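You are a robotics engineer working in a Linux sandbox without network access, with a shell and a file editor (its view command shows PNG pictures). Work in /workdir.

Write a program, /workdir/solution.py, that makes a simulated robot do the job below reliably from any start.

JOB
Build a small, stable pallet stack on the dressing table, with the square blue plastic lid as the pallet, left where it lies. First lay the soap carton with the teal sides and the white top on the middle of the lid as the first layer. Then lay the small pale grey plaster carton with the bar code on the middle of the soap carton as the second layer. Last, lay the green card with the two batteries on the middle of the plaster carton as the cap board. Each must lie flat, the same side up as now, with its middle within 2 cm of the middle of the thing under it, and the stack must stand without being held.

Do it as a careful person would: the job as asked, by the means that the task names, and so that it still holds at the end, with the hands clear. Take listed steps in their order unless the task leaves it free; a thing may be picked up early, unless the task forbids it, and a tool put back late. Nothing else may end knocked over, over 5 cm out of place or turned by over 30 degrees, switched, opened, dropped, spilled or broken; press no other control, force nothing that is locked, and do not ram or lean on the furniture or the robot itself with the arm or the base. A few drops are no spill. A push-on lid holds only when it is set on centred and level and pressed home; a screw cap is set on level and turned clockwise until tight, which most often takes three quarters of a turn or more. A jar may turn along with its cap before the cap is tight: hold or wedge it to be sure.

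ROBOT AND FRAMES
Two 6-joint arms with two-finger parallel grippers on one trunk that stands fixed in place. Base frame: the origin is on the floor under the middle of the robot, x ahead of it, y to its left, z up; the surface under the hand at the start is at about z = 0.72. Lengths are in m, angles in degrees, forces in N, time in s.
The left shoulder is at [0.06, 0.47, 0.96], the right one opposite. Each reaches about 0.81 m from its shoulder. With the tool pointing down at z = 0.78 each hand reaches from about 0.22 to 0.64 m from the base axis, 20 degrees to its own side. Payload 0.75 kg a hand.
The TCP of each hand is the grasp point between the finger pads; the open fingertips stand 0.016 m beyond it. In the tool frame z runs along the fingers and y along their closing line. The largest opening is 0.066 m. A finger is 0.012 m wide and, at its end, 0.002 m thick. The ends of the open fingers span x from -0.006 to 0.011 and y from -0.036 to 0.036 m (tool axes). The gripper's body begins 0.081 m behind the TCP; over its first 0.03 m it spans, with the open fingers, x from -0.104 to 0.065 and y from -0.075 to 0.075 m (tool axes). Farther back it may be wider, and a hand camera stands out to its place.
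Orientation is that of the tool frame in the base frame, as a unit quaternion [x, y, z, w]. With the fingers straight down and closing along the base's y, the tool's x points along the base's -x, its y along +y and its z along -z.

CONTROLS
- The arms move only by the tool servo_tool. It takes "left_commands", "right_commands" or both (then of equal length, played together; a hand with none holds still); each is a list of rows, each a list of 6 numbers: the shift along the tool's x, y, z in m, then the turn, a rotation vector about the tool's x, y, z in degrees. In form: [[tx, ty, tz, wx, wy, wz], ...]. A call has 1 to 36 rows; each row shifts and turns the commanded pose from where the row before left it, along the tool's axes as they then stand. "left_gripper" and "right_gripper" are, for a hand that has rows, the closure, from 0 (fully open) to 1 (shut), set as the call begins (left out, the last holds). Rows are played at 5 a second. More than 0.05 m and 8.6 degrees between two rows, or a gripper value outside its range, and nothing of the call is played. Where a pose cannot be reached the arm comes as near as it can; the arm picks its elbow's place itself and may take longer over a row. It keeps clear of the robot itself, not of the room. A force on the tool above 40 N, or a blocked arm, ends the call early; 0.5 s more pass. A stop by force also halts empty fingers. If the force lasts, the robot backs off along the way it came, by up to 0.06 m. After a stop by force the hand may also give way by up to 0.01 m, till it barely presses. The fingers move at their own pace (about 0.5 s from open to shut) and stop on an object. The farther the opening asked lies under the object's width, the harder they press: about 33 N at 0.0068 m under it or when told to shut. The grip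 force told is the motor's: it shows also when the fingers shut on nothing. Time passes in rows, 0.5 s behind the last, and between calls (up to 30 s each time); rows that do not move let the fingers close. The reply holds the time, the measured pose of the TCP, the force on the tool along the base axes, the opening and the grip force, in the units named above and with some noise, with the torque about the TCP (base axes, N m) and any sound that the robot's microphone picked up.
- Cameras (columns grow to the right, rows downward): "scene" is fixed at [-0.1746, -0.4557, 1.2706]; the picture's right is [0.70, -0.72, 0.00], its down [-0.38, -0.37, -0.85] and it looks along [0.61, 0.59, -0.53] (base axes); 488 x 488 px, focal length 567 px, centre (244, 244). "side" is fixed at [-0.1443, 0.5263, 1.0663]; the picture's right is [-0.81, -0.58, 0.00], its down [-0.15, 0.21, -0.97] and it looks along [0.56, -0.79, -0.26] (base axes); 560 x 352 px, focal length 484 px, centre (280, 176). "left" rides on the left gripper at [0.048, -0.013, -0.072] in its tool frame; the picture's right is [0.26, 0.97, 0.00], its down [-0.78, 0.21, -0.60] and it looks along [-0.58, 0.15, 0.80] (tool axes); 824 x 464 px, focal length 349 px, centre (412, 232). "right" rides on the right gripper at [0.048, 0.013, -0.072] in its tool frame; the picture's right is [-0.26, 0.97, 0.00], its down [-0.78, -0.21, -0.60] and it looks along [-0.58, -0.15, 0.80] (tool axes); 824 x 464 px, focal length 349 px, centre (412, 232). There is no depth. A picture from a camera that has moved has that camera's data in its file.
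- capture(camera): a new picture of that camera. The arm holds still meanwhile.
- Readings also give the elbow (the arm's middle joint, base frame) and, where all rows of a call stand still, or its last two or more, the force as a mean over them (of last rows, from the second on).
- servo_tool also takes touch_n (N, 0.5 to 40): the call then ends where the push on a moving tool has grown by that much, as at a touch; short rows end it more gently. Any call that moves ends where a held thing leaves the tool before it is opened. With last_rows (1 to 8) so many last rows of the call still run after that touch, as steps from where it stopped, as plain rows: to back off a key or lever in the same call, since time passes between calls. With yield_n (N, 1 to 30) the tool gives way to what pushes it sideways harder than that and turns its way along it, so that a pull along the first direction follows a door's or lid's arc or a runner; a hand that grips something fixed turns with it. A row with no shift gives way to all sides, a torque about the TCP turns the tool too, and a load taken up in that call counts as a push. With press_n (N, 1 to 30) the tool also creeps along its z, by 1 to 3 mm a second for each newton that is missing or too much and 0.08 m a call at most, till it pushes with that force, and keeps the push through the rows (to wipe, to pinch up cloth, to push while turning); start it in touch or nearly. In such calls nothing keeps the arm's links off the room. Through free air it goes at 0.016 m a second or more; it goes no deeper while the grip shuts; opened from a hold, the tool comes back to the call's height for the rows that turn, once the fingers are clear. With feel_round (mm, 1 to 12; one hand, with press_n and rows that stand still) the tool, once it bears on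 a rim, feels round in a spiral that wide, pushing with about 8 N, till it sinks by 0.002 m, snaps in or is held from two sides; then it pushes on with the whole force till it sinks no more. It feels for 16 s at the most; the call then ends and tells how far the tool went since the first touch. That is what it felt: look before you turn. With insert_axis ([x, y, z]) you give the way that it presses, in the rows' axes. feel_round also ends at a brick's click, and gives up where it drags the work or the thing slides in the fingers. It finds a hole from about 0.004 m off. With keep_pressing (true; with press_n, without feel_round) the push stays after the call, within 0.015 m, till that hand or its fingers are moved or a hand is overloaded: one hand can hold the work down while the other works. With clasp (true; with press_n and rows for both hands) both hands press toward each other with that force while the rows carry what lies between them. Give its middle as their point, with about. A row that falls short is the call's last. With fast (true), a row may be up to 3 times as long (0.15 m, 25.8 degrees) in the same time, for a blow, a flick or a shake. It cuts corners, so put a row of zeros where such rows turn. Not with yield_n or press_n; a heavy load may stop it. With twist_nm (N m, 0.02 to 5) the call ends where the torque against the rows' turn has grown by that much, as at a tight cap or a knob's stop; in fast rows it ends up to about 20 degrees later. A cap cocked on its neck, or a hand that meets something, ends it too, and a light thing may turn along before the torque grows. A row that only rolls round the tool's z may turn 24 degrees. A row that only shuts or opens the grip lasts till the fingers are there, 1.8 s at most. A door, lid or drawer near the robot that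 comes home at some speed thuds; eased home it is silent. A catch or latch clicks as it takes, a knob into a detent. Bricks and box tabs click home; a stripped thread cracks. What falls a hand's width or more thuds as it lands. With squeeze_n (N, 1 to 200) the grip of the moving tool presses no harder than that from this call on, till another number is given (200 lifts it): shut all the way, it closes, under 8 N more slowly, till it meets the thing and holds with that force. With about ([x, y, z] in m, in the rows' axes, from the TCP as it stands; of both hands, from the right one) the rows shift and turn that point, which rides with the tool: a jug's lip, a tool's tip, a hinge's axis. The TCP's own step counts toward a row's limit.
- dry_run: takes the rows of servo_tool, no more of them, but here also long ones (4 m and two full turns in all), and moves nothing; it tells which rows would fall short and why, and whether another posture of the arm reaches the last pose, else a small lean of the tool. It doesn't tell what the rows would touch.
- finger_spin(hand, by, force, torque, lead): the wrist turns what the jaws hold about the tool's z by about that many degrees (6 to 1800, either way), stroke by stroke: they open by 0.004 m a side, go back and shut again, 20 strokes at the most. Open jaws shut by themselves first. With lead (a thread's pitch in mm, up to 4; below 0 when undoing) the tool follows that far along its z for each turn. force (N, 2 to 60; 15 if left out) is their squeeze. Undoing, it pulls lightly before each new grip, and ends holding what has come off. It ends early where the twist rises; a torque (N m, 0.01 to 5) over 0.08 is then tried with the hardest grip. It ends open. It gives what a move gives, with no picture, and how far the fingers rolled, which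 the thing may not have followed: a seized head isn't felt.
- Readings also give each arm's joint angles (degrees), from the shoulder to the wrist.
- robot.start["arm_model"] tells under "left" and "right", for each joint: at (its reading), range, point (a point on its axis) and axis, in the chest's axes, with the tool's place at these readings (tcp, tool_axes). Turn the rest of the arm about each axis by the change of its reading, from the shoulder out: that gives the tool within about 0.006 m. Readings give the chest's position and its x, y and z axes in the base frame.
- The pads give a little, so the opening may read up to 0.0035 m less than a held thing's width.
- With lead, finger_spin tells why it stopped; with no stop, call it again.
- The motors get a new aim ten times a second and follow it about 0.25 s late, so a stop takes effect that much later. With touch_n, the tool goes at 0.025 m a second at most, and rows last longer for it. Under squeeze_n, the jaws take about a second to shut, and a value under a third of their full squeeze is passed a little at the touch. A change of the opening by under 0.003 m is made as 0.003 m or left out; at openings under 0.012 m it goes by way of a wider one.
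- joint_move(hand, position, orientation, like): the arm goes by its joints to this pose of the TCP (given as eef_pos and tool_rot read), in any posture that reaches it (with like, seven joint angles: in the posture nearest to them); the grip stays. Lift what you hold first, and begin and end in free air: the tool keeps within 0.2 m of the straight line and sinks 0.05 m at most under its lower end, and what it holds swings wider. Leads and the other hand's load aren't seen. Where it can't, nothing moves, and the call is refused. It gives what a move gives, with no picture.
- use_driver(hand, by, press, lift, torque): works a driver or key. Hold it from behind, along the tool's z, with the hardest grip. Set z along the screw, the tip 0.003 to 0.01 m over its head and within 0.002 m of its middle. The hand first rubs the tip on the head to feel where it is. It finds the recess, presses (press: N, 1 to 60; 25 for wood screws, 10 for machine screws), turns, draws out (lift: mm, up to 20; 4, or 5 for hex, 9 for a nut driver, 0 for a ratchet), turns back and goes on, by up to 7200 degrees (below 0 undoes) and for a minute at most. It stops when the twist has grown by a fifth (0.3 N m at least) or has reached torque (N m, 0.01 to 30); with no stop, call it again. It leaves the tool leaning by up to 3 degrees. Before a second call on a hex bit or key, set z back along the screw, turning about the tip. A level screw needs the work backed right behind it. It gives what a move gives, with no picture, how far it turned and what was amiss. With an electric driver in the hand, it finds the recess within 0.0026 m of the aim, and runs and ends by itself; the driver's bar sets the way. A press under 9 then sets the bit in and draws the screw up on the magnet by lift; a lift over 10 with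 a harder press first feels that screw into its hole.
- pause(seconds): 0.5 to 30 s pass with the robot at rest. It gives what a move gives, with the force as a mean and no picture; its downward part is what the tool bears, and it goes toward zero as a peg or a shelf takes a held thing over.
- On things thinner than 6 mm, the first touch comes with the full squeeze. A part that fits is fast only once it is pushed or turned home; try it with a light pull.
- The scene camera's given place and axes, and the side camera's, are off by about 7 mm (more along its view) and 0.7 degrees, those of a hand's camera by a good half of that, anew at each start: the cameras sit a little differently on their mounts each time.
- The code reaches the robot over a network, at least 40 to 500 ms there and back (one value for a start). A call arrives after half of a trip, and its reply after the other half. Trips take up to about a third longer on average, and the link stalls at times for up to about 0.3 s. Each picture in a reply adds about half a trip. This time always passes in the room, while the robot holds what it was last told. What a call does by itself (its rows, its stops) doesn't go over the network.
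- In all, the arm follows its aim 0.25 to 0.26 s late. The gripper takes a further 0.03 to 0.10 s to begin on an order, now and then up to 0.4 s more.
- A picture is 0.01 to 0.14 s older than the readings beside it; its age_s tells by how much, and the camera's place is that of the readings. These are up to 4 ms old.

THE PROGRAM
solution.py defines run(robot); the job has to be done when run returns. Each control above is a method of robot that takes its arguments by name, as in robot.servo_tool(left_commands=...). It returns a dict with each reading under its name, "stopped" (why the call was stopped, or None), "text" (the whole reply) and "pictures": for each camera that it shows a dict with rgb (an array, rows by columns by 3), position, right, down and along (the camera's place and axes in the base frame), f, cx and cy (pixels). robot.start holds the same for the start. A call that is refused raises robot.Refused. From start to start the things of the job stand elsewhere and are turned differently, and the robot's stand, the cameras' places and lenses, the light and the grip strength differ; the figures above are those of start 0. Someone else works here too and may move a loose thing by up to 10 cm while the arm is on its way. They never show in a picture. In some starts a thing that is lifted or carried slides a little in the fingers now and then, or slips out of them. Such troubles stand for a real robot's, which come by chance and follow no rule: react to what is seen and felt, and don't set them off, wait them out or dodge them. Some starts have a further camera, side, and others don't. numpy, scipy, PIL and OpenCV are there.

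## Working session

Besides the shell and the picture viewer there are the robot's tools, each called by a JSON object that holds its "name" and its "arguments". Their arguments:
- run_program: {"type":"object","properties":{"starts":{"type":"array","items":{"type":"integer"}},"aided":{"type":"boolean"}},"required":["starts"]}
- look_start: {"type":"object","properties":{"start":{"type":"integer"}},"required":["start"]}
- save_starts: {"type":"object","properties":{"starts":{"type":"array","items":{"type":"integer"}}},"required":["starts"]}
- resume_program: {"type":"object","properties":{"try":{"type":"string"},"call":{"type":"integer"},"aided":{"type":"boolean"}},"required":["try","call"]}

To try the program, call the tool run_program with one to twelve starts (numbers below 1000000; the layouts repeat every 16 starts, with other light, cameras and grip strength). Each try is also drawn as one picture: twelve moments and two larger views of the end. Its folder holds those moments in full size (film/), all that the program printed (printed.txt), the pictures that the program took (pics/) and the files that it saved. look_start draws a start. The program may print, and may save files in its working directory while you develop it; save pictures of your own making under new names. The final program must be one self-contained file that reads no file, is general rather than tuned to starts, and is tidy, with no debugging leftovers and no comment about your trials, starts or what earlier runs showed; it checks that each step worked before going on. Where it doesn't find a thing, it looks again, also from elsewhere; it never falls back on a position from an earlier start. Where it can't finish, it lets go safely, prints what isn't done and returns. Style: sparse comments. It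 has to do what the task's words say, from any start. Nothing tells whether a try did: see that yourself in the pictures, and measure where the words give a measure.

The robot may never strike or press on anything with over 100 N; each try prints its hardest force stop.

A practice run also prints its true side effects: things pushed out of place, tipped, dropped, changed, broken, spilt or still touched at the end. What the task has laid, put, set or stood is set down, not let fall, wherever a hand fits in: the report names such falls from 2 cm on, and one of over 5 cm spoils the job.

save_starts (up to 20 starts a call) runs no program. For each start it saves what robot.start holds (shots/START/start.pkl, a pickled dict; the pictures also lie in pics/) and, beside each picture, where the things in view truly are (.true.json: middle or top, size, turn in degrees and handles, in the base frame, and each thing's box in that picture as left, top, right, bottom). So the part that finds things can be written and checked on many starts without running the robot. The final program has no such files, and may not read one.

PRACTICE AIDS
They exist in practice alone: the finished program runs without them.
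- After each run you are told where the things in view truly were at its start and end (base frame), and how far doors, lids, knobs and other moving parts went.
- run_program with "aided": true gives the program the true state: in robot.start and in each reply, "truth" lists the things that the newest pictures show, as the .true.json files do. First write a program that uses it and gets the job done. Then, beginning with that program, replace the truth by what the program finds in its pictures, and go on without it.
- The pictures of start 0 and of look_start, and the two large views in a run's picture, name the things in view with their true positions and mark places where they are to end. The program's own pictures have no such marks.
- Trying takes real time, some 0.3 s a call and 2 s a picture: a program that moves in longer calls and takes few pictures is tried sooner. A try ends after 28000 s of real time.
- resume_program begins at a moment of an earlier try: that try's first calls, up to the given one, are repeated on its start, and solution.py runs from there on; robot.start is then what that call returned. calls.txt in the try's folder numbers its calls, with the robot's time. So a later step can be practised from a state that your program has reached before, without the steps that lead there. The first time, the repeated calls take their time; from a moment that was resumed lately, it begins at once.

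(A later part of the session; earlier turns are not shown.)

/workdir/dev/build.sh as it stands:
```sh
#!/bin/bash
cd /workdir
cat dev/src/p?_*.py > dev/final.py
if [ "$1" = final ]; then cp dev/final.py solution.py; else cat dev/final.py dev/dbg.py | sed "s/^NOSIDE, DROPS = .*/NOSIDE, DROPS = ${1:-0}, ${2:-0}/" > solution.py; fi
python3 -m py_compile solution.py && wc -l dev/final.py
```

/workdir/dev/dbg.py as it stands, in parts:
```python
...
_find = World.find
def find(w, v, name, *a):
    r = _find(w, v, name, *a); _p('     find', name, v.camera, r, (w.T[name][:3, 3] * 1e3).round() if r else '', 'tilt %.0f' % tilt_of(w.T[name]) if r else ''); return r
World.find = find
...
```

{"name": "run_program", "arguments": {"starts": [143,146,147,148,149,150,151,152,153,154,155,156], "aided": true}}

```text
start 143: the program ran to its end; ended at 0 s after 0 calls; force stops 0; side effects: none; picture: runs/018_start143/film.png
truly, at the start (base frame, m): soap box middle [0.322, 0.045, 0.737], turned -90.0 degrees; food box lid middle [0.343, -0.088, 0.724], turned 113.0 degrees; plaster box middle [0.44, 0.108, 0.729], turned -70.0 degrees; battery pack middle [0.383, -0.39, 0.728], turned 0.0 degrees; toner cap middle [0.588, -0.166, 0.844], turned -40.0 degrees; toner bottle middle [0.588, -0.166, 0.79], turned -40.0 degrees; eye cream jar lid middle [0.606, -0.213, 0.762], turned -90.0 degrees; baby oil cap middle [0.674, -0.217, 0.837], turned -82.0 degrees; powder compact lid middle [0.614, -0.287, 0.739], turned to -0.0 degrees (shut 0.0, open 110.0); eye cream jar middle [0.606, -0.213, 0.745], turned -90.0 degrees; powder compact middle [0.614, -0.287, 0.729], turned -90.0 degrees; violet perfume cap middle [0.64, -0.163, 0.788], turned -40.0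 degrees; sun cream tube middle [0.612, -0.131, 0.779], turned 105.0 degrees; coral lip tint cap middle [0.6, -0.087, 0.804], turned -78.0 degrees; baby oil bottle middle [0.674, -0.217, 0.785], turned -82.0 degrees; emery board middle [0.632, -0.339, 0.725], turned 0.0 degrees
truly, at the end (base frame, m): soap box middle [0.322, 0.045, 0.737], turned -90.0 degrees; food box lid middle [0.343, -0.088, 0.724], turned 113.0 degrees; plaster box middle [0.44, 0.108, 0.729], turned -70.0 degrees; battery pack middle [0.383, -0.39, 0.728], turned 0.0 degrees; toner cap middle [0.588, -0.166, 0.844], turned -40.0 degrees; toner bottle middle [0.588, -0.166, 0.79], turned -40.0 degrees; eye cream jar lid middle [0.606, -0.213, 0.762], turned -90.0 degrees; baby oil cap middle [0.674, -0.217, 0.837], turned -82.0 degrees; powder compact lid middle [0.614, -0.287, 0.739], turned to -0.0 degrees (shut 0.0, open 110.0); eye cream jar middle [0.606, -0.213, 0.745], turned -90.0 degrees; powder compact middle [0.614, -0.287, 0.729], turned -90.0 degrees; violet perfume cap middle [0.64, -0.163, 0.788], turned -40.0 degrees; sun cream tube middle [0.612, -0.131, 0.779], turned 105.0 degrees; coral lip tint cap middle [0.6, -0.087, 0.804], turned -78.0 degrees; baby oil bottle middle [0.674, -0.217, 0.785], turned -82.0 degrees; emery board middle [0.632, -0.339, 0.725], turned 0.0 degrees
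truly, parts that move: powder compact lid turns from 0 (shut) to 110 (open) degrees: -0 at the start, -0 to -0 on the way, -0 at the end
Traceback (most recent call last):
  File "solution.py", line 1419, in run
    try: _run(_Robot(robot))
         ~~~~^^^^^^^^^^^^^^^
  File "solution.py", line 1331, in run
    job.build()
    ~~~~~~~~~^^
  File "solution.py", line 1302, in build
    if self.step():
       ~~~~~~~~~^^
  File "solution.py", line 1282, in step
    self.survey()
    ~~~~~~~~~~~^^
  File "solution.py", line 1132, in survey
    views = self.locate([world.look(camera, pictures[camera]) for camera in world.fixed + list(self.arms)])
  File "solution.py", line 1125, in locate
    world.find(view, name, near=0.1 + 0.05 * len(seen))
    ~~~~~~~~~~^^^^^^^^^^^^^^^^^^^^^^^^^^^^^^^^^^^^^^^^^
TypeError: find() got an unexpected keyword argument 'near'

calls 0 real 0s

start 146: the program ran to its end; ended at 0 s after 0 calls; force stops 0; side effects: none; picture: runs/018_start146/film.png
truly, at the start (base frame, m): soap box middle [0.433, 0.11, 0.737], turned -90.0 degrees; food box lid middle [0.327, -0.167, 0.724], turned 74.0 degrees; plaster box middle [0.433, -0.019, 0.729], turned -83.0 degrees; battery pack middle [0.484, -0.315, 0.728], turned 0.0 degrees; toner cap middle [0.588, -0.216, 0.844], turned -40.0 degrees; toner bottle middle [0.588, -0.216, 0.79], turned -40.0 degrees; coral lip tint cap middle [0.6, -0.137, 0.804], turned -78.0 degrees; sun cream tube middle [0.612, -0.181, 0.779], turned 105.0 degrees; eye cream jar lid middle [0.606, -0.263, 0.762], turned -90.0 degrees; violet perfume cap middle [0.64, -0.213, 0.788], turned -40.0 degrees; baby oil cap middle [0.674, -0.267, 0.837], turned -82.0 degrees; powder brush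 middle [0.573, 0.033, 0.732], turned -32.0 degrees; coral lip tint middle [0.6, -0.137, 0.758], turned -78.0 degrees; serum cap middle [0.657, -0.143, 0.81], turned -160.0 degrees; eye cream jar middle [0.606, -0.263, 0.745], turned -90.0 degrees; sun cream tube cap middle [0.612, -0.181, 0.733], turned 105.0 degrees
truly, at the end (base frame, m): soap box middle [0.433, 0.11, 0.737], turned -90.0 degrees; food box lid middle [0.327, -0.167, 0.724], turned 74.0 degrees; plaster box middle [0.433, -0.019, 0.729], turned -83.0 degrees; battery pack middle [0.484, -0.315, 0.728], turned 0.0 degrees; toner cap middle [0.588, -0.216, 0.844], turned -40.0 degrees; toner bottle middle [0.588, -0.216, 0.79], turned -40.0 degrees; coral lip tint cap middle [0.6, -0.137, 0.804], turned -78.0 degrees; sun cream tube middle [0.612, -0.181, 0.779], turned 105.0 degrees; eye cream jar lid middle [0.606, -0.263, 0.762], turned -90.0 degrees; violet perfume cap middle [0.64, -0.213, 0.788], turned -40.0 degrees; baby oil cap middle [0.674, -0.267, 0.837], turned -82.0 degrees; powder brush middle [0.573, 0.033, 0.732], turned -32.0 degrees; coral lip tint middle [0.6, -0.137, 0.758], turned -78.0 degrees; serum cap middle [0.657, -0.143, 0.81], turned -160.0 degrees; eye cream jar middle [0.606, -0.263, 0.745], turned -90.0 degrees; sun cream tube cap middle [0.612, -0.181, 0.733], turned 105.0 degrees
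Traceback (most recent call last):
  File "solution.py", line 1419, in run
    try: _run(_Robot(robot))
         ~~~~^^^^^^^^^^^^^^^
  File "solution.py", line 1331, in run
    job.build()
    ~~~~~~~~~^^
  File "solution.py", line 1302, in build
    if self.step():
       ~~~~~~~~~^^
  File "solution.py", line 1282, in step
    self.survey()
    ~~~~~~~~~~~^^
  File "solution.py", line 1132, in survey
    views = self.locate([world.look(camera, pictures[camera]) for camera in world.fixed + list(self.arms)])
  File "solution.py", line 1125, in locate
    world.find(view, name, near=0.1 + 0.05 * len(seen))
    ~~~~~~~~~~^^^^^^^^^^^^^^^^^^^^^^^^^^^^^^^^^^^^^^^^^
TypeError: find() got an unexpected keyword argument 'near'

calls 0 real 1s

start 147: the program ran to its end; ended at 0 s after 0 calls; force stops 0; side effects: none; picture: runs/018_start147/film.png
truly, at the start (base frame, m): soap box middle [0.308, 0.164, 0.737], turned -90.0 degrees; food box lid middle [0.415, -0.173, 0.724], turned 53.0 degrees; plaster box middle [0.463, 0.052, 0.729], turned 150.0 degrees; battery pack middle [0.347, -0.344, 0.728], turned 0.0 degrees; toner cap middle [0.588, -0.166, 0.844], turned -40.0 degrees; powder brush middle [0.573, 0.083, 0.732], turned -32.0 degrees; toner bottle middle [0.588, -0.166, 0.79], turned -40.0 degrees; coral lip tint cap middle [0.6, -0.087, 0.804], turned -78.0 degrees; hair brush middle [0.635, 0.08, 0.732], turned -86.0 degrees; eye cream jar lid middle [0.606, -0.213, 0.762], turned -90.0 degrees; sun cream tube middle [0.612, -0.131, 0.779], turned 105.0 degrees; baby oil cap middle [0.674, -0.217, 0.837], turned -82.0 degrees; violet perfume cap middle [0.64, -0.163, 0.788], turned -40.0 degrees; coral lip tint middle [0.6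, -0.087, 0.758], turned -78.0 degrees; eye cream jar middle [0.606, -0.213, 0.745], turned -90.0 degrees; serum cap middle [0.657, -0.093, 0.81], turned -160.0 degrees
truly, at the end (base frame, m): soap box middle [0.308, 0.164, 0.737], turned -90.0 degrees; food box lid middle [0.415, -0.173, 0.724], turned 53.0 degrees; plaster box middle [0.463, 0.052, 0.729], turned 150.0 degrees; battery pack middle [0.347, -0.344, 0.728], turned 0.0 degrees; toner cap middle [0.588, -0.166, 0.844], turned -40.0 degrees; powder brush middle [0.573, 0.083, 0.732], turned -32.0 degrees; toner bottle middle [0.588, -0.166, 0.79], turned -40.0 degrees; coral lip tint cap middle [0.6, -0.087, 0.804], turned -78.0 degrees; hair brush middle [0.635, 0.08, 0.732], turned -86.0 degrees; eye cream jar lid middle [0.606, -0.213, 0.762], turned -90.0 degrees; sun cream tube middle [0.612, -0.131, 0.779], turned 105.0 degrees; baby oil cap middle [0.674, -0.217, 0.837], turned -82.0 degrees; violet perfume cap middle [0.64, -0.163, 0.788], turned -40.0 degrees; coral lip tint middle [0.6, -0.087, 0.758], turned -78.0 degrees; eye cream jar middle [0.606, -0.213, 0.745], turned -90.0 degrees; serum cap middle [0.657, -0.093, 0.81], turned -160.0 degrees
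Traceback (most recent call last):
  File "solution.py", line 1419, in run
    try: _run(_Robot(robot))
         ~~~~^^^^^^^^^^^^^^^
  File "solution.py", line 1331, in run
    job.build()
    ~~~~~~~~~^^
  File "solution.py", line 1302, in build
    if self.step():
       ~~~~~~~~~^^
  File "solution.py", line 1282, in step
    self.survey()
    ~~~~~~~~~~~^^
  File "solution.py", line 1132, in survey
    views = self.locate([world.look(camera, pictures[camera]) for camera in world.fixed + list(self.arms)])
  File "solution.py", line 1125, in locate
    world.find(view, name, near=0.1 + 0.05 * len(seen))
    ~~~~~~~~~~^^^^^^^^^^^^^^^^^^^^^^^^^^^^^^^^^^^^^^^^^
TypeError: find() got an unexpected keyword argument 'near'

calls 0 real 0s

start 148: the program ran to its end; ended at 0 s after 0 calls; force stops 0; side effects: none; picture: runs/018_start148/film.png
truly, at the start (base frame, m): soap box middle [0.327, 0.247, 0.737], turned -90.0 degrees; food box lid middle [0.376, -0.063, 0.724], turned -90.0 degrees; plaster box middle [0.464, 0.052, 0.729], turned -50.0 degrees; battery pack middle [0.446, -0.158, 0.728], turned 0.0 degrees; hair dryer middle [0.708, 0.393, 0.754], turned 90.0 degrees; toner cap middle [0.588, -0.116, 0.844], turned -40.0 degrees; hair dryer switch middle [0.726, 0.34, 0.769], slid to -0.0 (shut 0.0, open 0.014); powder brush middle [0.573, 0.133, 0.732], turned -32.0 degrees; coral lip tint cap middle [0.6, -0.037, 0.804], turned -78.0 degrees; toner bottle middle [0.588, -0.116, 0.79], turned -40.0 degrees; sun cream tube middle [0.612, -0.081, 0.779], turned 105.0 degrees; hair brush middle [0.635, 0.13, 0.732], turned -86.0 degrees; coral lip tint middle [0.6, -0.037, 0.758], turned -78.0 degrees; eye cream jar lid middle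 [0.606, -0.163, 0.762], turned -90.0 degrees; serum cap middle [0.657, -0.043, 0.81], turned -160.0 degrees; violet perfume cap middle [0.64, -0.113, 0.788], turned -40.0 degrees
truly, at the end (base frame, m): soap box middle [0.327, 0.247, 0.737], turned -90.0 degrees; food box lid middle [0.376, -0.063, 0.724], turned -90.0 degrees; plaster box middle [0.464, 0.052, 0.729], turned -50.0 degrees; battery pack middle [0.446, -0.158, 0.728], turned 0.0 degrees; hair dryer middle [0.708, 0.393, 0.754], turned 90.0 degrees; toner cap middle [0.588, -0.116, 0.844], turned -40.0 degrees; hair dryer switch middle [0.726, 0.34, 0.769], slid to -0.0 (shut 0.0, open 0.014); powder brush middle [0.573, 0.133, 0.732], turned -32.0 degrees; coral lip tint cap middle [0.6, -0.037, 0.804], turned -78.0 degrees; toner bottle middle [0.588, -0.116, 0.79], turned -40.0 degrees; sun cream tube middle [0.612, -0.081, 0.779], turned 105.0 degrees; hair brush middle [0.635, 0.13, 0.732], turned -86.0 degrees; coral lip tint middle [0.6, -0.037, 0.758], turned -78.0 degrees; eye cream jar lid middle [0.606, -0.163, 0.762], turned -90.0 degrees; serum cap middle [0.657, -0.043, 0.81], turned -160.0 degrees; violet perfume cap middle [0.64, -0.113, 0.788], turned -40.0 degrees
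truly, parts that move: hair dryer switch slides from 0 (shut) to 14 (open) mm: -0 at the start, -0 to -0 on the way, -0 at the end
Traceback (most recent call last):
  File "solution.py", line 1419, in run
    try: _run(_Robot(robot))
         ~~~~^^^^^^^^^^^^^^^
  File "solution.py", line 1331, in run
    job.build()
    ~~~~~~~~~^^
  File "solution.py", line 1302, in build
    if self.step():
       ~~~~~~~~~^^
  File "solution.py", line 1282, in step
    self.survey()
    ~~~~~~~~~~~^^
  File "solution.py", line 1132, in survey
    views = self.locate([world.look(camera, pictures[camera]) for camera in world.fixed + list(self.arms)])
  File "solution.py", line 1125, in locate
    world.find(view, name, near=0.1 + 0.05 * len(seen))
    ~~~~~~~~~~^^^^^^^^^^^^^^^^^^^^^^^^^^^^^^^^^^^^^^^^^
TypeError: find() got an unexpected keyword argument 'near'

calls 0 real 0s

start 149: the program ran to its end; ended at 0 s after 0 calls; force stops 0; side effects: none; picture: runs/018_start149/film.png
truly, at the start (base frame, m): soap box middle [0.302, 0.117, 0.737], turned -90.0 degrees; food box lid middle [0.333, -0.126, 0.724], turned -145.0 degrees; plaster box middle [0.441, 0.047, 0.729], turned 95.0 degrees; battery pack middle [0.381, -0.271, 0.728], turned 0.0 degrees; toner cap middle [0.588, -0.216, 0.844], turned -40.0 degrees; coral lip tint cap middle [0.6, -0.137, 0.804], turned -78.0 degrees; powder brush middle [0.573, 0.033, 0.732], turned -32.0 degrees; toner bottle middle [0.588, -0.216, 0.79], turned -40.0 degrees; sun cream tube middle [0.612, -0.181, 0.779], turned 105.0 degrees; coral lip tint middle [0.6, -0.137, 0.758], turned -78.0 degrees; serum cap middle [0.657, -0.143, 0.81], turned -160.0 degrees; eye cream jar lid middle [0.606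, -0.263, 0.762], turned -90.0 degrees; violet perfume cap middle [0.64, -0.213, 0.788], turned -40.0 degrees; baby oil cap middle [0.674, -0.267, 0.837], turned -82.0 degrees; hair brush middle [0.635, 0.03, 0.732], turned -86.0 degrees; top chest drawer middle [0.462, 0.089, 0.588], slid to 0.0 (shut 0.0, open 0.328)
truly, at the end (base frame, m): soap box middle [0.302, 0.117, 0.737], turned -90.0 degrees; food box lid middle [0.333, -0.126, 0.724], turned -145.0 degrees; plaster box middle [0.441, 0.047, 0.729], turned 95.0 degrees; battery pack middle [0.381, -0.271, 0.728], turned 0.0 degrees; toner cap middle [0.588, -0.216, 0.844], turned -40.0 degrees; coral lip tint cap middle [0.6, -0.137, 0.804], turned -78.0 degrees; powder brush middle [0.573, 0.033, 0.732], turned -32.0 degrees; toner bottle middle [0.588, -0.216, 0.79], turned -40.0 degrees; sun cream tube middle [0.612, -0.181, 0.779], turned 105.0 degrees; coral lip tint middle [0.6, -0.137, 0.758], turned -78.0 degrees; serum cap middle [0.657, -0.143, 0.81], turned -160.0 degrees; eye cream jar lid middle [0.606, -0.263, 0.762], turned -90.0 degrees; violet perfume cap middle [0.64, -0.213, 0.788], turned -40.0 degrees; baby oil cap middle [0.674, -0.267, 0.837], turned -82.0 degrees; hair brush middle [0.635, 0.03, 0.732], turned -86.0 degrees; top chest drawer middle [0.462, 0.089, 0.588], slid to 0.0 (shut 0.0, open 0.328)
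truly, parts that move: top chest drawer slides from 0 (shut) to 328 (open) mm: 0 at the start, 0 to 0 on the way, 0 at the end
Traceback (most recent call last):
  File "solution.py", line 1419, in run
    try: _run(_Robot(robot))
         ~~~~^^^^^^^^^^^^^^^
  File "solution.py", line 1331, in run
    job.build()
    ~~~~~~~~~^^
  File "solution.py", line 1302, in build
    if self.step():
       ~~~~~~~~~^^
  File "solution.py", line 1282, in step
    self.survey()
    ~~~~~~~~~~~^^
  File "solution.py", line 1132, in survey
    views = self.locate([world.look(camera, pictures[camera]) for camera in world.fixed + list(self.arms)])
  File "solution.py", line 1125, in locate
    world.find(view, name, near=0.1 + 0.05 * len(seen))
    ~~~~~~~~~~^^^^^^^^^^^^^^^^^^^^^^^^^^^^^^^^^^^^^^^^^
TypeError: find() got an unexpected keyword argument 'near'

calls 0 real 0s

start 150: the program ran to its end; ended at 0 s after 0 calls; force stops 0; side effects: none; picture: runs/018_start150/film.png
truly, at the start (base frame, m): soap box middle [0.425, 0.165, 0.737], turned -90.0 degrees; food box lid middle [0.396, -0.133, 0.724], turned -125.0 degrees; plaster box middle [0.505, 0.06, 0.729], turned 69.0 degrees; battery pack middle [0.374, -0.272, 0.728], turned 0.0 degrees; toner cap middle [0.588, -0.166, 0.844], turned -40.0 degrees; coral lip tint cap middle [0.6, -0.087, 0.804], turned -78.0 degrees; toner bottle middle [0.588, -0.166, 0.79], turned -40.0 degrees; powder brush middle [0.573, 0.083, 0.732], turned -32.0 degrees; sun cream tube middle [0.612, -0.131, 0.779], turned 105.0 degrees; eye cream jar lid middle [0.606, -0.213, 0.762], turned -90.0 degrees; coral lip tint middle [0.6, -0.087, 0.758], turned -78.0 degrees; violet perfume cap middle [0.64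, -0.163, 0.788], turned -40.0 degrees; serum cap middle [0.657, -0.093, 0.81], turned -160.0 degrees; baby oil cap middle [0.674, -0.217, 0.837], turned -82.0 degrees; eye cream jar middle [0.606, -0.213, 0.745], turned -90.0 degrees; sun cream tube cap middle [0.612, -0.131, 0.733], turned 105.0 degrees
truly, at the end (base frame, m): soap box middle [0.425, 0.165, 0.737], turned -90.0 degrees; food box lid middle [0.396, -0.133, 0.724], turned -125.0 degrees; plaster box middle [0.505, 0.06, 0.729], turned 69.0 degrees; battery pack middle [0.374, -0.272, 0.728], turned 0.0 degrees; toner cap middle [0.588, -0.166, 0.844], turned -40.0 degrees; coral lip tint cap middle [0.6, -0.087, 0.804], turned -78.0 degrees; toner bottle middle [0.588, -0.166, 0.79], turned -40.0 degrees; powder brush middle [0.573, 0.083, 0.732], turned -32.0 degrees; sun cream tube middle [0.612, -0.131, 0.779], turned 105.0 degrees; eye cream jar lid middle [0.606, -0.213, 0.762], turned -90.0 degrees; coral lip tint middle [0.6, -0.087, 0.758], turned -78.0 degrees; violet perfume cap middle [0.64, -0.163, 0.788], turned -40.0 degrees; serum cap middle [0.657, -0.093, 0.81], turned -160.0 degrees; baby oil cap middle [0.674, -0.217, 0.837], turned -82.0 degrees; eye cream jar middle [0.606, -0.213, 0.745], turned -90.0 degrees; sun cream tube cap middle [0.612, -0.131, 0.733], turned 105.0 degrees
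Traceback (most recent call last):
  File "solution.py", line 1419, in run
    try: _run(_Robot(robot))
         ~~~~^^^^^^^^^^^^^^^
  File "solution.py", line 1331, in run
    job.build()
    ~~~~~~~~~^^
  File "solution.py", line 1302, in build
    if self.step():
       ~~~~~~~~~^^
  File "solution.py", line 1282, in step
    self.survey()
    ~~~~~~~~~~~^^
  File "solution.py", line 1132, in survey
    views = self.locate([world.look(camera, pictures[camera]) for camera in world.fixed + list(self.arms)])
  File "solution.py", line 1125, in locate
    world.find(view, name, near=0.1 + 0.05 * len(seen))
    ~~~~~~~~~~^^^^^^^^^^^^^^^^^^^^^^^^^^^^^^^^^^^^^^^^^
TypeError: find() got an unexpected keyword argument 'near'

calls 0 real 1s

start 151: the program ran to its end; ended at 0 s after 0 calls; force stops 0; side effects: none; picture: runs/018_start151/film.png
truly, at the start (base frame, m): soap box middle [0.398, 0.148, 0.737], turned -90.0 degrees; food box lid middle [0.389, -0.137, 0.724], turned -19.0 degrees; plaster box middle [0.43, 0.014, 0.729], turned -46.0 degrees; battery pack middle [0.458, -0.263, 0.728], turned 0.0 degrees; toner cap middle [0.588, -0.166, 0.844], turned -40.0 degrees; toner bottle middle [0.588, -0.166, 0.79], turned -40.0 degrees; coral lip tint cap middle [0.6, -0.087, 0.804], turned -78.0 degrees; sun cream tube middle [0.612, -0.131, 0.779], turned 105.0 degrees; eye cream jar lid middle [0.606, -0.213, 0.762], turned -90.0 degrees; coral lip tint middle [0.6, -0.087, 0.758], turned -78.0 degrees; violet perfume cap middle [0.64, -0.163, 0.788], turned -40.0 degrees; eye cream jar middle [0.606, -0.213, 0.745], turned -90.0 degrees; serum cap middle [0.657, -0.093, 0.81], turned -160.0 degrees; baby oil cap middle [0.674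, -0.217, 0.837], turned -82.0 degrees; sun cream tube cap middle [0.612, -0.131, 0.733], turned 105.0 degrees; violet perfume middle [0.64, -0.163, 0.759], turned -40.0 degrees
truly, at the end (base frame, m): soap box middle [0.398, 0.148, 0.737], turned -90.0 degrees; food box lid middle [0.389, -0.137, 0.724], turned -19.0 degrees; plaster box middle [0.43, 0.014, 0.729], turned -46.0 degrees; battery pack middle [0.458, -0.263, 0.728], turned 0.0 degrees; toner cap middle [0.588, -0.166, 0.844], turned -40.0 degrees; toner bottle middle [0.588, -0.166, 0.79], turned -40.0 degrees; coral lip tint cap middle [0.6, -0.087, 0.804], turned -78.0 degrees; sun cream tube middle [0.612, -0.131, 0.779], turned 105.0 degrees; eye cream jar lid middle [0.606, -0.213, 0.762], turned -90.0 degrees; coral lip tint middle [0.6, -0.087, 0.758], turned -78.0 degrees; violet perfume cap middle [0.64, -0.163, 0.788], turned -40.0 degrees; eye cream jar middle [0.606, -0.213, 0.745], turned -90.0 degrees; serum cap middle [0.657, -0.093, 0.81], turned -160.0 degrees; baby oil cap middle [0.674, -0.217, 0.837], turned -82.0 degrees; sun cream tube cap middle [0.612, -0.131, 0.733], turned 105.0 degrees; violet perfume middle [0.64, -0.163, 0.759], turned -40.0 degrees
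Traceback (most recent call last):
  File "solution.py", line 1419, in run
    try: _run(_Robot(robot))
         ~~~~^^^^^^^^^^^^^^^
  File "solution.py", line 1331, in run
    job.build()
    ~~~~~~~~~^^
  File "solution.py", line 1302, in build
    if self.step():
       ~~~~~~~~~^^
  File "solution.py", line 1282, in step
    self.survey()
    ~~~~~~~~~~~^^
  File "solution.py", line 1132, in survey
    views = self.locate([world.look(camera, pictures[camera]) for camera in world.fixed + list(self.arms)])
  File "solution.py", line 1125, in locate
    world.find(view, name, near=0.1 + 0.05 * len(seen))
    ~~~~~~~~~~^^^^^^^^^^^^^^^^^^^^^^^^^^^^^^^^^^^^^^^^^
TypeError: find() got an unexpected keyword argument 'near'

calls 0 real 1s

start 152: the program ran to its end; ended at 0 s after 0 calls; force stops 0; side effects: none; picture: runs/018_start152/film.png
truly, at the start (base frame, m): soap box middle [0.407, 0.146, 0.737], turned -90.0 degrees; food box lid middle [0.458, -0.132, 0.724], turned -121.0 degrees; plaster box middle [0.47, 0.028, 0.729], turned 121.0 degrees; battery pack middle [0.388, -0.335, 0.728], turned 0.0 degrees; toner cap middle [0.588, -0.166, 0.844], turned -40.0 degrees; toner bottle middle [0.588, -0.166, 0.79], turned -40.0 degrees; coral lip tint cap middle [0.6, -0.087, 0.804], turned -78.0 degrees; powder brush middle [0.573, 0.083, 0.732], turned -32.0 degrees; sun cream tube middle [0.612, -0.131, 0.779], turned 105.0 degrees; eye cream jar lid middle [0.606, -0.213, 0.762], turned -90.0 degrees; violet perfume cap middle [0.64, -0.163, 0.788], turned -40.0 degrees; coral lip tint middle [0.6, -0.087, 0.758], turned -78.0 degrees; eye cream jar middle [0.606, -0.213, 0.745], turned -90.0 degrees; baby oil cap middle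 [0.674, -0.217, 0.837], turned -82.0 degrees; serum cap middle [0.657, -0.093, 0.81], turned -160.0 degrees; sun cream tube cap middle [0.612, -0.131, 0.733], turned 105.0 degrees
truly, at the end (base frame, m): soap box middle [0.407, 0.146, 0.737], turned -90.0 degrees; food box lid middle [0.458, -0.132, 0.724], turned -121.0 degrees; plaster box middle [0.47, 0.028, 0.729], turned 121.0 degrees; battery pack middle [0.388, -0.335, 0.728], turned 0.0 degrees; toner cap middle [0.588, -0.166, 0.844], turned -40.0 degrees; toner bottle middle [0.588, -0.166, 0.79], turned -40.0 degrees; coral lip tint cap middle [0.6, -0.087, 0.804], turned -78.0 degrees; powder brush middle [0.573, 0.083, 0.732], turned -32.0 degrees; sun cream tube middle [0.612, -0.131, 0.779], turned 105.0 degrees; eye cream jar lid middle [0.606, -0.213, 0.762], turned -90.0 degrees; violet perfume cap middle [0.64, -0.163, 0.788], turned -40.0 degrees; coral lip tint middle [0.6, -0.087, 0.758], turned -78.0 degrees; eye cream jar middle [0.606, -0.213, 0.745], turned -90.0 degrees; baby oil cap middle [0.674, -0.217, 0.837], turned -82.0 degrees; serum cap middle [0.657, -0.093, 0.81], turned -160.0 degrees; sun cream tube cap middle [0.612, -0.131, 0.733], turned 105.0 degrees
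Traceback (most recent call last):
  File "solution.py", line 1419, in run
    try: _run(_Robot(robot))
         ~~~~^^^^^^^^^^^^^^^
  File "solution.py", line 1331, in run
    job.build()
    ~~~~~~~~~^^
  File "solution.py", line 1302, in build
    if self.step():
       ~~~~~~~~~^^
  File "solution.py", line 1282, in step
    self.survey()
    ~~~~~~~~~~~^^
  File "solution.py", line 1132, in survey
    views = self.locate([world.look(camera, pictures[camera]) for camera in world.fixed + list(self.arms)])
  File "solution.py", line 1125, in locate
    world.find(view, name, near=0.1 + 0.05 * len(seen))
    ~~~~~~~~~~^^^^^^^^^^^^^^^^^^^^^^^^^^^^^^^^^^^^^^^^^
TypeError: find() got an unexpected keyword argument 'near'

calls 0 real 0s

start 153: the program ran to its end; ended at 0 s after 0 calls; force stops 0; side effects: none; picture: runs/018_start153/film.png
truly, at the start (base frame, m): soap box middle [0.385, 0.179, 0.737], turned -90.0 degrees; food box lid middle [0.414, -0.099, 0.724], turned 30.0 degrees; plaster box middle [0.488, 0.068, 0.729], turned 140.0 degrees; battery pack middle [0.408, -0.252, 0.728], turned 0.0 degrees; powder brush middle [0.623, 0.133, 0.732], turned -32.0 degrees; toner cap middle [0.638, -0.116, 0.844], turned -40.0 degrees; top chest drawer middle [0.512, 0.189, 0.588], slid to 0.0 (shut 0.0, open 0.328); hair brush middle [0.685, 0.13, 0.732], turned -86.0 degrees; coral lip tint cap middle [0.65, -0.037, 0.804], turned -78.0 degrees; toner bottle middle [0.638, -0.116, 0.79], turned -40.0 degrees; hair dryer middle [0.758, 0.393, 0.754], turned 90.0 degrees; coral lip tint middle [0.65, -0.037, 0.758], turned -78.0 degrees; sun cream tube middle [0.662, -0.081, 0.779], turned 105.0 degrees; eye cream jar lid middle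 [0.656, -0.163, 0.762], turned -90.0 degrees; serum cap middle [0.707, -0.043, 0.81], turned -160.0 degrees; violet perfume cap middle [0.69, -0.113, 0.788], turned -40.0 degrees
truly, at the end (base frame, m): soap box middle [0.385, 0.179, 0.737], turned -90.0 degrees; food box lid middle [0.414, -0.099, 0.724], turned 30.0 degrees; plaster box middle [0.488, 0.068, 0.729], turned 140.0 degrees; battery pack middle [0.408, -0.252, 0.728], turned 0.0 degrees; powder brush middle [0.623, 0.133, 0.732], turned -32.0 degrees; toner cap middle [0.638, -0.116, 0.844], turned -40.0 degrees; top chest drawer middle [0.512, 0.189, 0.588], slid to 0.0 (shut 0.0, open 0.328); hair brush middle [0.685, 0.13, 0.732], turned -86.0 degrees; coral lip tint cap middle [0.65, -0.037, 0.804], turned -78.0 degrees; toner bottle middle [0.638, -0.116, 0.79], turned -40.0 degrees; hair dryer middle [0.758, 0.393, 0.754], turned 90.0 degrees; coral lip tint middle [0.65, -0.037, 0.758], turned -78.0 degrees; sun cream tube middle [0.662, -0.081, 0.779], turned 105.0 degrees; eye cream jar lid middle [0.656, -0.163, 0.762], turned -90.0 degrees; serum cap middle [0.707, -0.043, 0.81], turned -160.0 degrees; violet perfume cap middle [0.69, -0.113, 0.788], turned -40.0 degrees
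truly, parts that move: top chest drawer slides from 0 (shut) to 328 (open) mm: 0 at the start, 0 to 0 on the way, 0 at the end
Traceback (most recent call last):
  File "solution.py", line 1419, in run
    try: _run(_Robot(robot))
         ~~~~^^^^^^^^^^^^^^^
  File "solution.py", line 1331, in run
    job.build()
    ~~~~~~~~~^^
  File "solution.py", line 1302, in build
    if self.step():
       ~~~~~~~~~^^
  File "solution.py", line 1282, in step
    self.survey()
    ~~~~~~~~~~~^^
  File "solution.py", line 1132, in survey
    views = self.locate([world.look(camera, pictures[camera]) for camera in world.fixed + list(self.arms)])
  File "solution.py", line 1125, in locate
    world.find(view, name, near=0.1 + 0.05 * len(seen))
    ~~~~~~~~~~^^^^^^^^^^^^^^^^^^^^^^^^^^^^^^^^^^^^^^^^^
TypeError: find() got an unexpected keyword argument 'near'

calls 0 real 0s

start 154: the program ran to its end; ended at 0 s after 0 calls; force stops 0; side effects: none; picture: runs/018_start154/film.png
truly, at the start (base frame, m): soap box middle [0.393, 0.167, 0.737], turned -90.0 degrees; food box lid middle [0.378, -0.05, 0.724], turned 115.0 degrees; plaster box middle [0.547, 0.131, 0.729], turned -20.0 degrees; battery pack middle [0.494, -0.205, 0.728], turned 0.0 degrees; toner cap middle [0.638, -0.166, 0.844], turned -40.0 degrees; coral lip tint cap middle [0.65, -0.087, 0.804], turned -78.0 degrees; toner bottle middle [0.638, -0.166, 0.79], turned -40.0 degrees; coral lip tint middle [0.65, -0.087, 0.758], turned -78.0 degrees; powder brush middle [0.623, 0.083, 0.732], turned -32.0 degrees; sun cream tube middle [0.662, -0.131, 0.779], turned 105.0 degrees; sun cream tube cap middle [0.662, -0.131, 0.733], turned 105.0 degrees; eye cream jar lid middle [0.656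, -0.213, 0.762], turned -90.0 degrees; eye cream jar middle [0.656, -0.213, 0.745], turned -90.0 degrees; violet perfume cap middle [0.69, -0.163, 0.788], turned -40.0 degrees; serum cap middle [0.707, -0.093, 0.81], turned -160.0 degrees; top chest drawer middle [0.512, 0.139, 0.588], slid to 0.0 (shut 0.0, open 0.328)
truly, at the end (base frame, m): soap box middle [0.393, 0.167, 0.737], turned -90.0 degrees; food box lid middle [0.378, -0.05, 0.724], turned 115.0 degrees; plaster box middle [0.547, 0.131, 0.729], turned -20.0 degrees; battery pack middle [0.494, -0.205, 0.728], turned 0.0 degrees; toner cap middle [0.638, -0.166, 0.844], turned -40.0 degrees; coral lip tint cap middle [0.65, -0.087, 0.804], turned -78.0 degrees; toner bottle middle [0.638, -0.166, 0.79], turned -40.0 degrees; coral lip tint middle [0.65, -0.087, 0.758], turned -78.0 degrees; powder brush middle [0.623, 0.083, 0.732], turned -32.0 degrees; sun cream tube middle [0.662, -0.131, 0.779], turned 105.0 degrees; sun cream tube cap middle [0.662, -0.131, 0.733], turned 105.0 degrees; eye cream jar lid middle [0.656, -0.213, 0.762], turned -90.0 degrees; eye cream jar middle [0.656, -0.213, 0.745], turned -90.0 degrees; violet perfume cap middle [0.69, -0.163, 0.788], turned -40.0 degrees; serum cap middle [0.707, -0.093, 0.81], turned -160.0 degrees; top chest drawer middle [0.512, 0.139, 0.588], slid to 0.0 (shut 0.0, open 0.328)
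truly, parts that move: top chest drawer slides from 0 (shut) to 328 (open) mm: 0 at the start, 0 to 0 on the way, 0 at the end
Traceback (most recent call last):
  File "solution.py", line 1419, in run
    try: _run(_Robot(robot))
         ~~~~^^^^^^^^^^^^^^^
  File "solution.py", line 1331, in run
    job.build()
    ~~~~~~~~~^^
  File "solution.py", line 1302, in build
    if self.step():
       ~~~~~~~~~^^
  File "solution.py", line 1282, in step
    self.survey()
    ~~~~~~~~~~~^^
  File "solution.py", line 1132, in survey
    views = self.locate([world.look(camera, pictures[camera]) for camera in world.fixed + list(self.arms)])
  File "solution.py", line 1125, in locate
    world.find(view, name, near=0.1 + 0.05 * len(seen))
    ~~~~~~~~~~^^^^^^^^^^^^^^^^^^^^^^^^^^^^^^^^^^^^^^^^^
TypeError: find() got an unexpected keyword argument 'near'

calls 0 real 0s

start 155: the program ran to its end; ended at 0 s after 0 calls; force stops 0; side effects: none; picture: runs/018_start155/film.png
truly, at the start (base frame, m): soap box middle [0.392, 0.078, 0.737], turned -90.0 degrees; food box lid middle [0.367, -0.076, 0.724], turned 110.0 degrees; plaster box middle [0.472, 0.07, 0.729], turned -171.0 degrees; battery pack middle [0.423, -0.347, 0.728], turned 0.0 degrees; toner cap middle [0.588, -0.166, 0.844], turned -40.0 degrees; toner bottle middle [0.588, -0.166, 0.79], turned -40.0 degrees; coral lip tint cap middle [0.6, -0.087, 0.804], turned -78.0 degrees; sun cream tube middle [0.612, -0.131, 0.779], turned 105.0 degrees; eye cream jar lid middle [0.606, -0.213, 0.762], turned -90.0 degrees; violet perfume cap middle [0.64, -0.163, 0.788], turned -40.0 degrees; coral lip tint middle [0.6, -0.087, 0.758], turned -78.0 degrees; eye cream jar middle [0.606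, -0.213, 0.745], turned -90.0 degrees; baby oil cap middle [0.674, -0.217, 0.837], turned -82.0 degrees; serum cap middle [0.657, -0.093, 0.81], turned -160.0 degrees; sun cream tube cap middle [0.612, -0.131, 0.733], turned 105.0 degrees; powder brush middle [0.573, 0.083, 0.732], turned -32.0 degrees
truly, at the end (base frame, m): soap box middle [0.392, 0.078, 0.737], turned -90.0 degrees; food box lid middle [0.367, -0.076, 0.724], turned 110.0 degrees; plaster box middle [0.472, 0.07, 0.729], turned -171.0 degrees; battery pack middle [0.423, -0.347, 0.728], turned 0.0 degrees; toner cap middle [0.588, -0.166, 0.844], turned -40.0 degrees; toner bottle middle [0.588, -0.166, 0.79], turned -40.0 degrees; coral lip tint cap middle [0.6, -0.087, 0.804], turned -78.0 degrees; sun cream tube middle [0.612, -0.131, 0.779], turned 105.0 degrees; eye cream jar lid middle [0.606, -0.213, 0.762], turned -90.0 degrees; violet perfume cap middle [0.64, -0.163, 0.788], turned -40.0 degrees; coral lip tint middle [0.6, -0.087, 0.758], turned -78.0 degrees; eye cream jar middle [0.606, -0.213, 0.745], turned -90.0 degrees; baby oil cap middle [0.674, -0.217, 0.837], turned -82.0 degrees; serum cap middle [0.657, -0.093, 0.81], turned -160.0 degrees; sun cream tube cap middle [0.612, -0.131, 0.733], turned 105.0 degrees; powder brush middle [0.573, 0.083, 0.732], turned -32.0 degrees
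Traceback (most recent call last):
  File "solution.py", line 1419, in run
    try: _run(_Robot(robot))
         ~~~~^^^^^^^^^^^^^^^
  File "solution.py", line 1331, in run
    job.build()
    ~~~~~~~~~^^
  File "solution.py", line 1302, in build
    if self.step():
       ~~~~~~~~~^^
  File "solution.py", line 1282, in step
    self.survey()
    ~~~~~~~~~~~^^
  File "solution.py", line 1132, in survey
    views = self.locate([world.look(camera, pictures[camera]) for camera in world.fixed + list(self.arms)])
  File "solution.py", line 1125, in locate
    world.find(view, name, near=0.1 + 0.05 * len(seen))
    ~~~~~~~~~~^^^^^^^^^^^^^^^^^^^^^^^^^^^^^^^^^^^^^^^^^
TypeError: find() got an unexpected keyword argument 'near'

calls 0 real 0s

start 156: the program ran to its end; ended at 0 s after 0 calls; force stops 0; side effects: none; picture: runs/018_start156/film.png
truly, at the start (base frame, m): soap box middle [0.39, 0.165, 0.737], turned -90.0 degrees; food box lid middle [0.351, 0.005, 0.724], turned -54.0 degrees; plaster box middle [0.479, 0.165, 0.729], turned -108.0 degrees; battery pack middle [0.438, -0.208, 0.728], turned 0.0 degrees; toner cap middle [0.588, -0.116, 0.844], turned -40.0 degrees; toner bottle middle [0.588, -0.116, 0.79], turned -40.0 degrees; coral lip tint cap middle [0.6, -0.037, 0.804], turned -78.0 degrees; eye cream jar lid middle [0.606, -0.163, 0.762], turned -90.0 degrees; sun cream tube middle [0.612, -0.081, 0.779], turned 105.0 degrees; violet perfume cap middle [0.64, -0.113, 0.788], turned -40.0 degrees; baby oil cap middle [0.674, -0.167, 0.837], turned -82.0 degrees; eye cream jar middle [0.606, -0.163, 0.745], turned -90.0 degrees; coral lip tint middle [0.6, -0.037, 0.758], turned -78.0 degrees; serum cap middle [0.657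, -0.043, 0.81], turned -160.0 degrees; sun cream tube cap middle [0.612, -0.081, 0.733], turned 105.0 degrees; violet perfume middle [0.64, -0.113, 0.759], turned -40.0 degrees
truly, at the end (base frame, m): soap box middle [0.39, 0.165, 0.737], turned -90.0 degrees; food box lid middle [0.351, 0.005, 0.724], turned -54.0 degrees; plaster box middle [0.479, 0.165, 0.729], turned -108.0 degrees; battery pack middle [0.438, -0.208, 0.728], turned 0.0 degrees; toner cap middle [0.588, -0.116, 0.844], turned -40.0 degrees; toner bottle middle [0.588, -0.116, 0.79], turned -40.0 degrees; coral lip tint cap middle [0.6, -0.037, 0.804], turned -78.0 degrees; eye cream jar lid middle [0.606, -0.163, 0.762], turned -90.0 degrees; sun cream tube middle [0.612, -0.081, 0.779], turned 105.0 degrees; violet perfume cap middle [0.64, -0.113, 0.788], turned -40.0 degrees; baby oil cap middle [0.674, -0.167, 0.837], turned -82.0 degrees; eye cream jar middle [0.606, -0.163, 0.745], turned -90.0 degrees; coral lip tint middle [0.6, -0.037, 0.758], turned -78.0 degrees; serum cap middle [0.657, -0.043, 0.81], turned -160.0 degrees; sun cream tube cap middle [0.612, -0.081, 0.733], turned 105.0 degrees; violet perfume middle [0.64, -0.113, 0.759], turned -40.0 degrees
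Traceback (most recent call last):
  File "solution.py", line 1419, in run
    try: _run(_Robot(robot))
         ~~~~^^^^^^^^^^^^^^^
  File "solution.py", line 1331, in run
    job.build()
    ~~~~~~~~~^^
  File "solution.py", line 1302, in build
    if self.step():
       ~~~~~~~~~^^
  File "solution.py", line 1282, in step
    self.survey()
    ~~~~~~~~~~~^^
  File "solution.py", line 1132, in survey
    views = self.locate([world.look(camera, pictures[camera]) for camera in world.fixed + list(self.arms)])
  File "solution.py", line 1125, in locate
    world.find(view, name, near=0.1 + 0.05 * len(seen))
    ~~~~~~~~~~^^^^^^^^^^^^^^^^^^^^^^^^^^^^^^^^^^^^^^^^^
TypeError: find() got an unexpected keyword argument 'near'

calls 0 real 0s
```

```bash
cd /workdir; sed -i 's/def find(w, v, name, \*a):/def find(w, v, name, *a, **k):/; s/r = _find(w, v, name, \*a);/r = _find(w, v, name, *a, **k);/' dev/dbg.py; dev/build.sh 1 0; cat dev/summ.py | head -40
```

```text
1336 dev/final.py
import pickle,json,glob,sys
import numpy as np, cv2
N=['soap box','food box lid','plaster box','battery pack']
for i in range(16):
    s=pickle.load(open(f'shots/{i}/start.pkl','rb'))
    T={}
    for f in glob.glob(f'shots/{i}/pics/*.true.json'):
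        for t in json.load(open(f))['things']: T[t['name']]=t
    print(i,s['left_eef_pos'],s['right_eef_pos'],s['chest position'],list(s['pictures']), s['pictures']['scene']['position'],s['pictures']['scene']['f'],s['pictures']['left']['f'],s['arm_model']['left']['point'][1])
    for n in N:
        t=T.get(n)
        print('   ',n,t and (t['centre'],t['size'],t['yaw'],t['foot_top_z']))
    print('     others',[(n,t['centre'][:2]) for n,t in T.items() if n not in N and 'cap' not in n][:30])
ims=[cv2.imread(f'shots/{i}/pics/000_scene.png') for i in range(16)]
print([i.shape for i in ims])
for k in range(2):
    cv2.imwrite(f'dev/sc{k}.png',np.vstack([np.hstack(ims[k*8+r*4:k*8+r*4+4]) for r in range(2)]))
```

{"name": "run_program", "arguments": {"starts": [143], "aided": true}}

```text
start 143: the program ran to its end; ended at 231 s after 103 calls; force stops 0; side effects: none; picture: runs/019_start143/film.png
truly, at the start (base frame, m): soap box middle [0.322, 0.045, 0.737], turned -90.0 degrees; food box lid middle [0.343, -0.088, 0.724], turned 113.0 degrees; plaster box middle [0.44, 0.108, 0.729], turned -70.0 degrees; battery pack middle [0.383, -0.39, 0.728], turned 0.0 degrees; toner cap middle [0.588, -0.166, 0.844], turned -40.0 degrees; toner bottle middle [0.588, -0.166, 0.79], turned -40.0 degrees; eye cream jar lid middle [0.606, -0.213, 0.762], turned -90.0 degrees; baby oil cap middle [0.674, -0.217, 0.837], turned -82.0 degrees; powder compact lid middle [0.614, -0.287, 0.739], turned to -0.0 degrees (shut 0.0, open 110.0); eye cream jar middle [0.606, -0.213, 0.745], turned -90.0 degrees; powder compact middle [0.614, -0.287, 0.729], turned -90.0 degrees; violet perfume cap middle [0.64, -0.163, 0.788], turned -40.0 degrees; sun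 cream tube middle [0.612, -0.131, 0.779], turned 105.0 degrees; coral lip tint cap middle [0.6, -0.087, 0.804], turned -78.0 degrees; baby oil bottle middle [0.674, -0.217, 0.785], turned -82.0 degrees; emery board middle [0.632, -0.339, 0.725], turned 0.0 degrees
truly, at the end (base frame, m): soap box middle [0.343, -0.095, 0.746], turned -113.0 degrees; food box lid middle [0.343, -0.089, 0.724], turned 113.0 degrees; plaster box middle [0.346, -0.094, 0.773], turned -83.0 degrees; battery pack middle [0.345, -0.099, 0.79], turned 97.0 degrees; lip tint middle [0.333, -0.629, 0.757], turned -65.0 degrees; television power button middle [0.531, -0.53, 0.759], slid to -0.0 (shut 0.0, open 0.002); cotton pad box middle [0.492, -0.599, 0.775], turned -90.0 degrees; toner cap middle [0.588, -0.166, 0.844], turned -40.0 degrees; hair oil bottle middle [0.31, -0.679, 0.758], turned -50.0 degrees; cloudy pouch middle [0.6, -0.425, 0.726]; toner bottle middle [0.588, -0.166, 0.79], turned -40.0 degrees; eye cream jar lid middle [0.606, -0.213, 0.762], turned -90.0 degrees; powder compact lid middle [0.614, -0.287, 0.739], turned to -0.0 degrees (shut 0.0, open 110.0); powder compact middle [0.614, -0.287, 0.729], turned -90.0 degrees; face wash tube middle [0.312, -0.72, 0.782], turned 140.0 degrees; eye cream jar middle [0.606, -0.213, 0.745], turned -90.0 degrees
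truly, parts that move: powder compact lid turns from 0 (shut) to 110 (open) degrees: -0 at the start, -0 to -0 on the way, -0 at the end; television power button slides from 0 (shut) to 2 (open) mm: -0 at the start, -0 to -0 on the way, -0 at the end; top chest drawer slides from 0 (shut) to 328 (open) mm: 0 at the start, 0 to 0 on the way, 0 at the end; hair dryer switch slides from 0 (shut) to 14 (open) mm: -0 at the start, -0 to -0 on the way, -0 at the end
Done: the soap, the plaster and the card are stacked on the lid.
calls 103 real 298s
```

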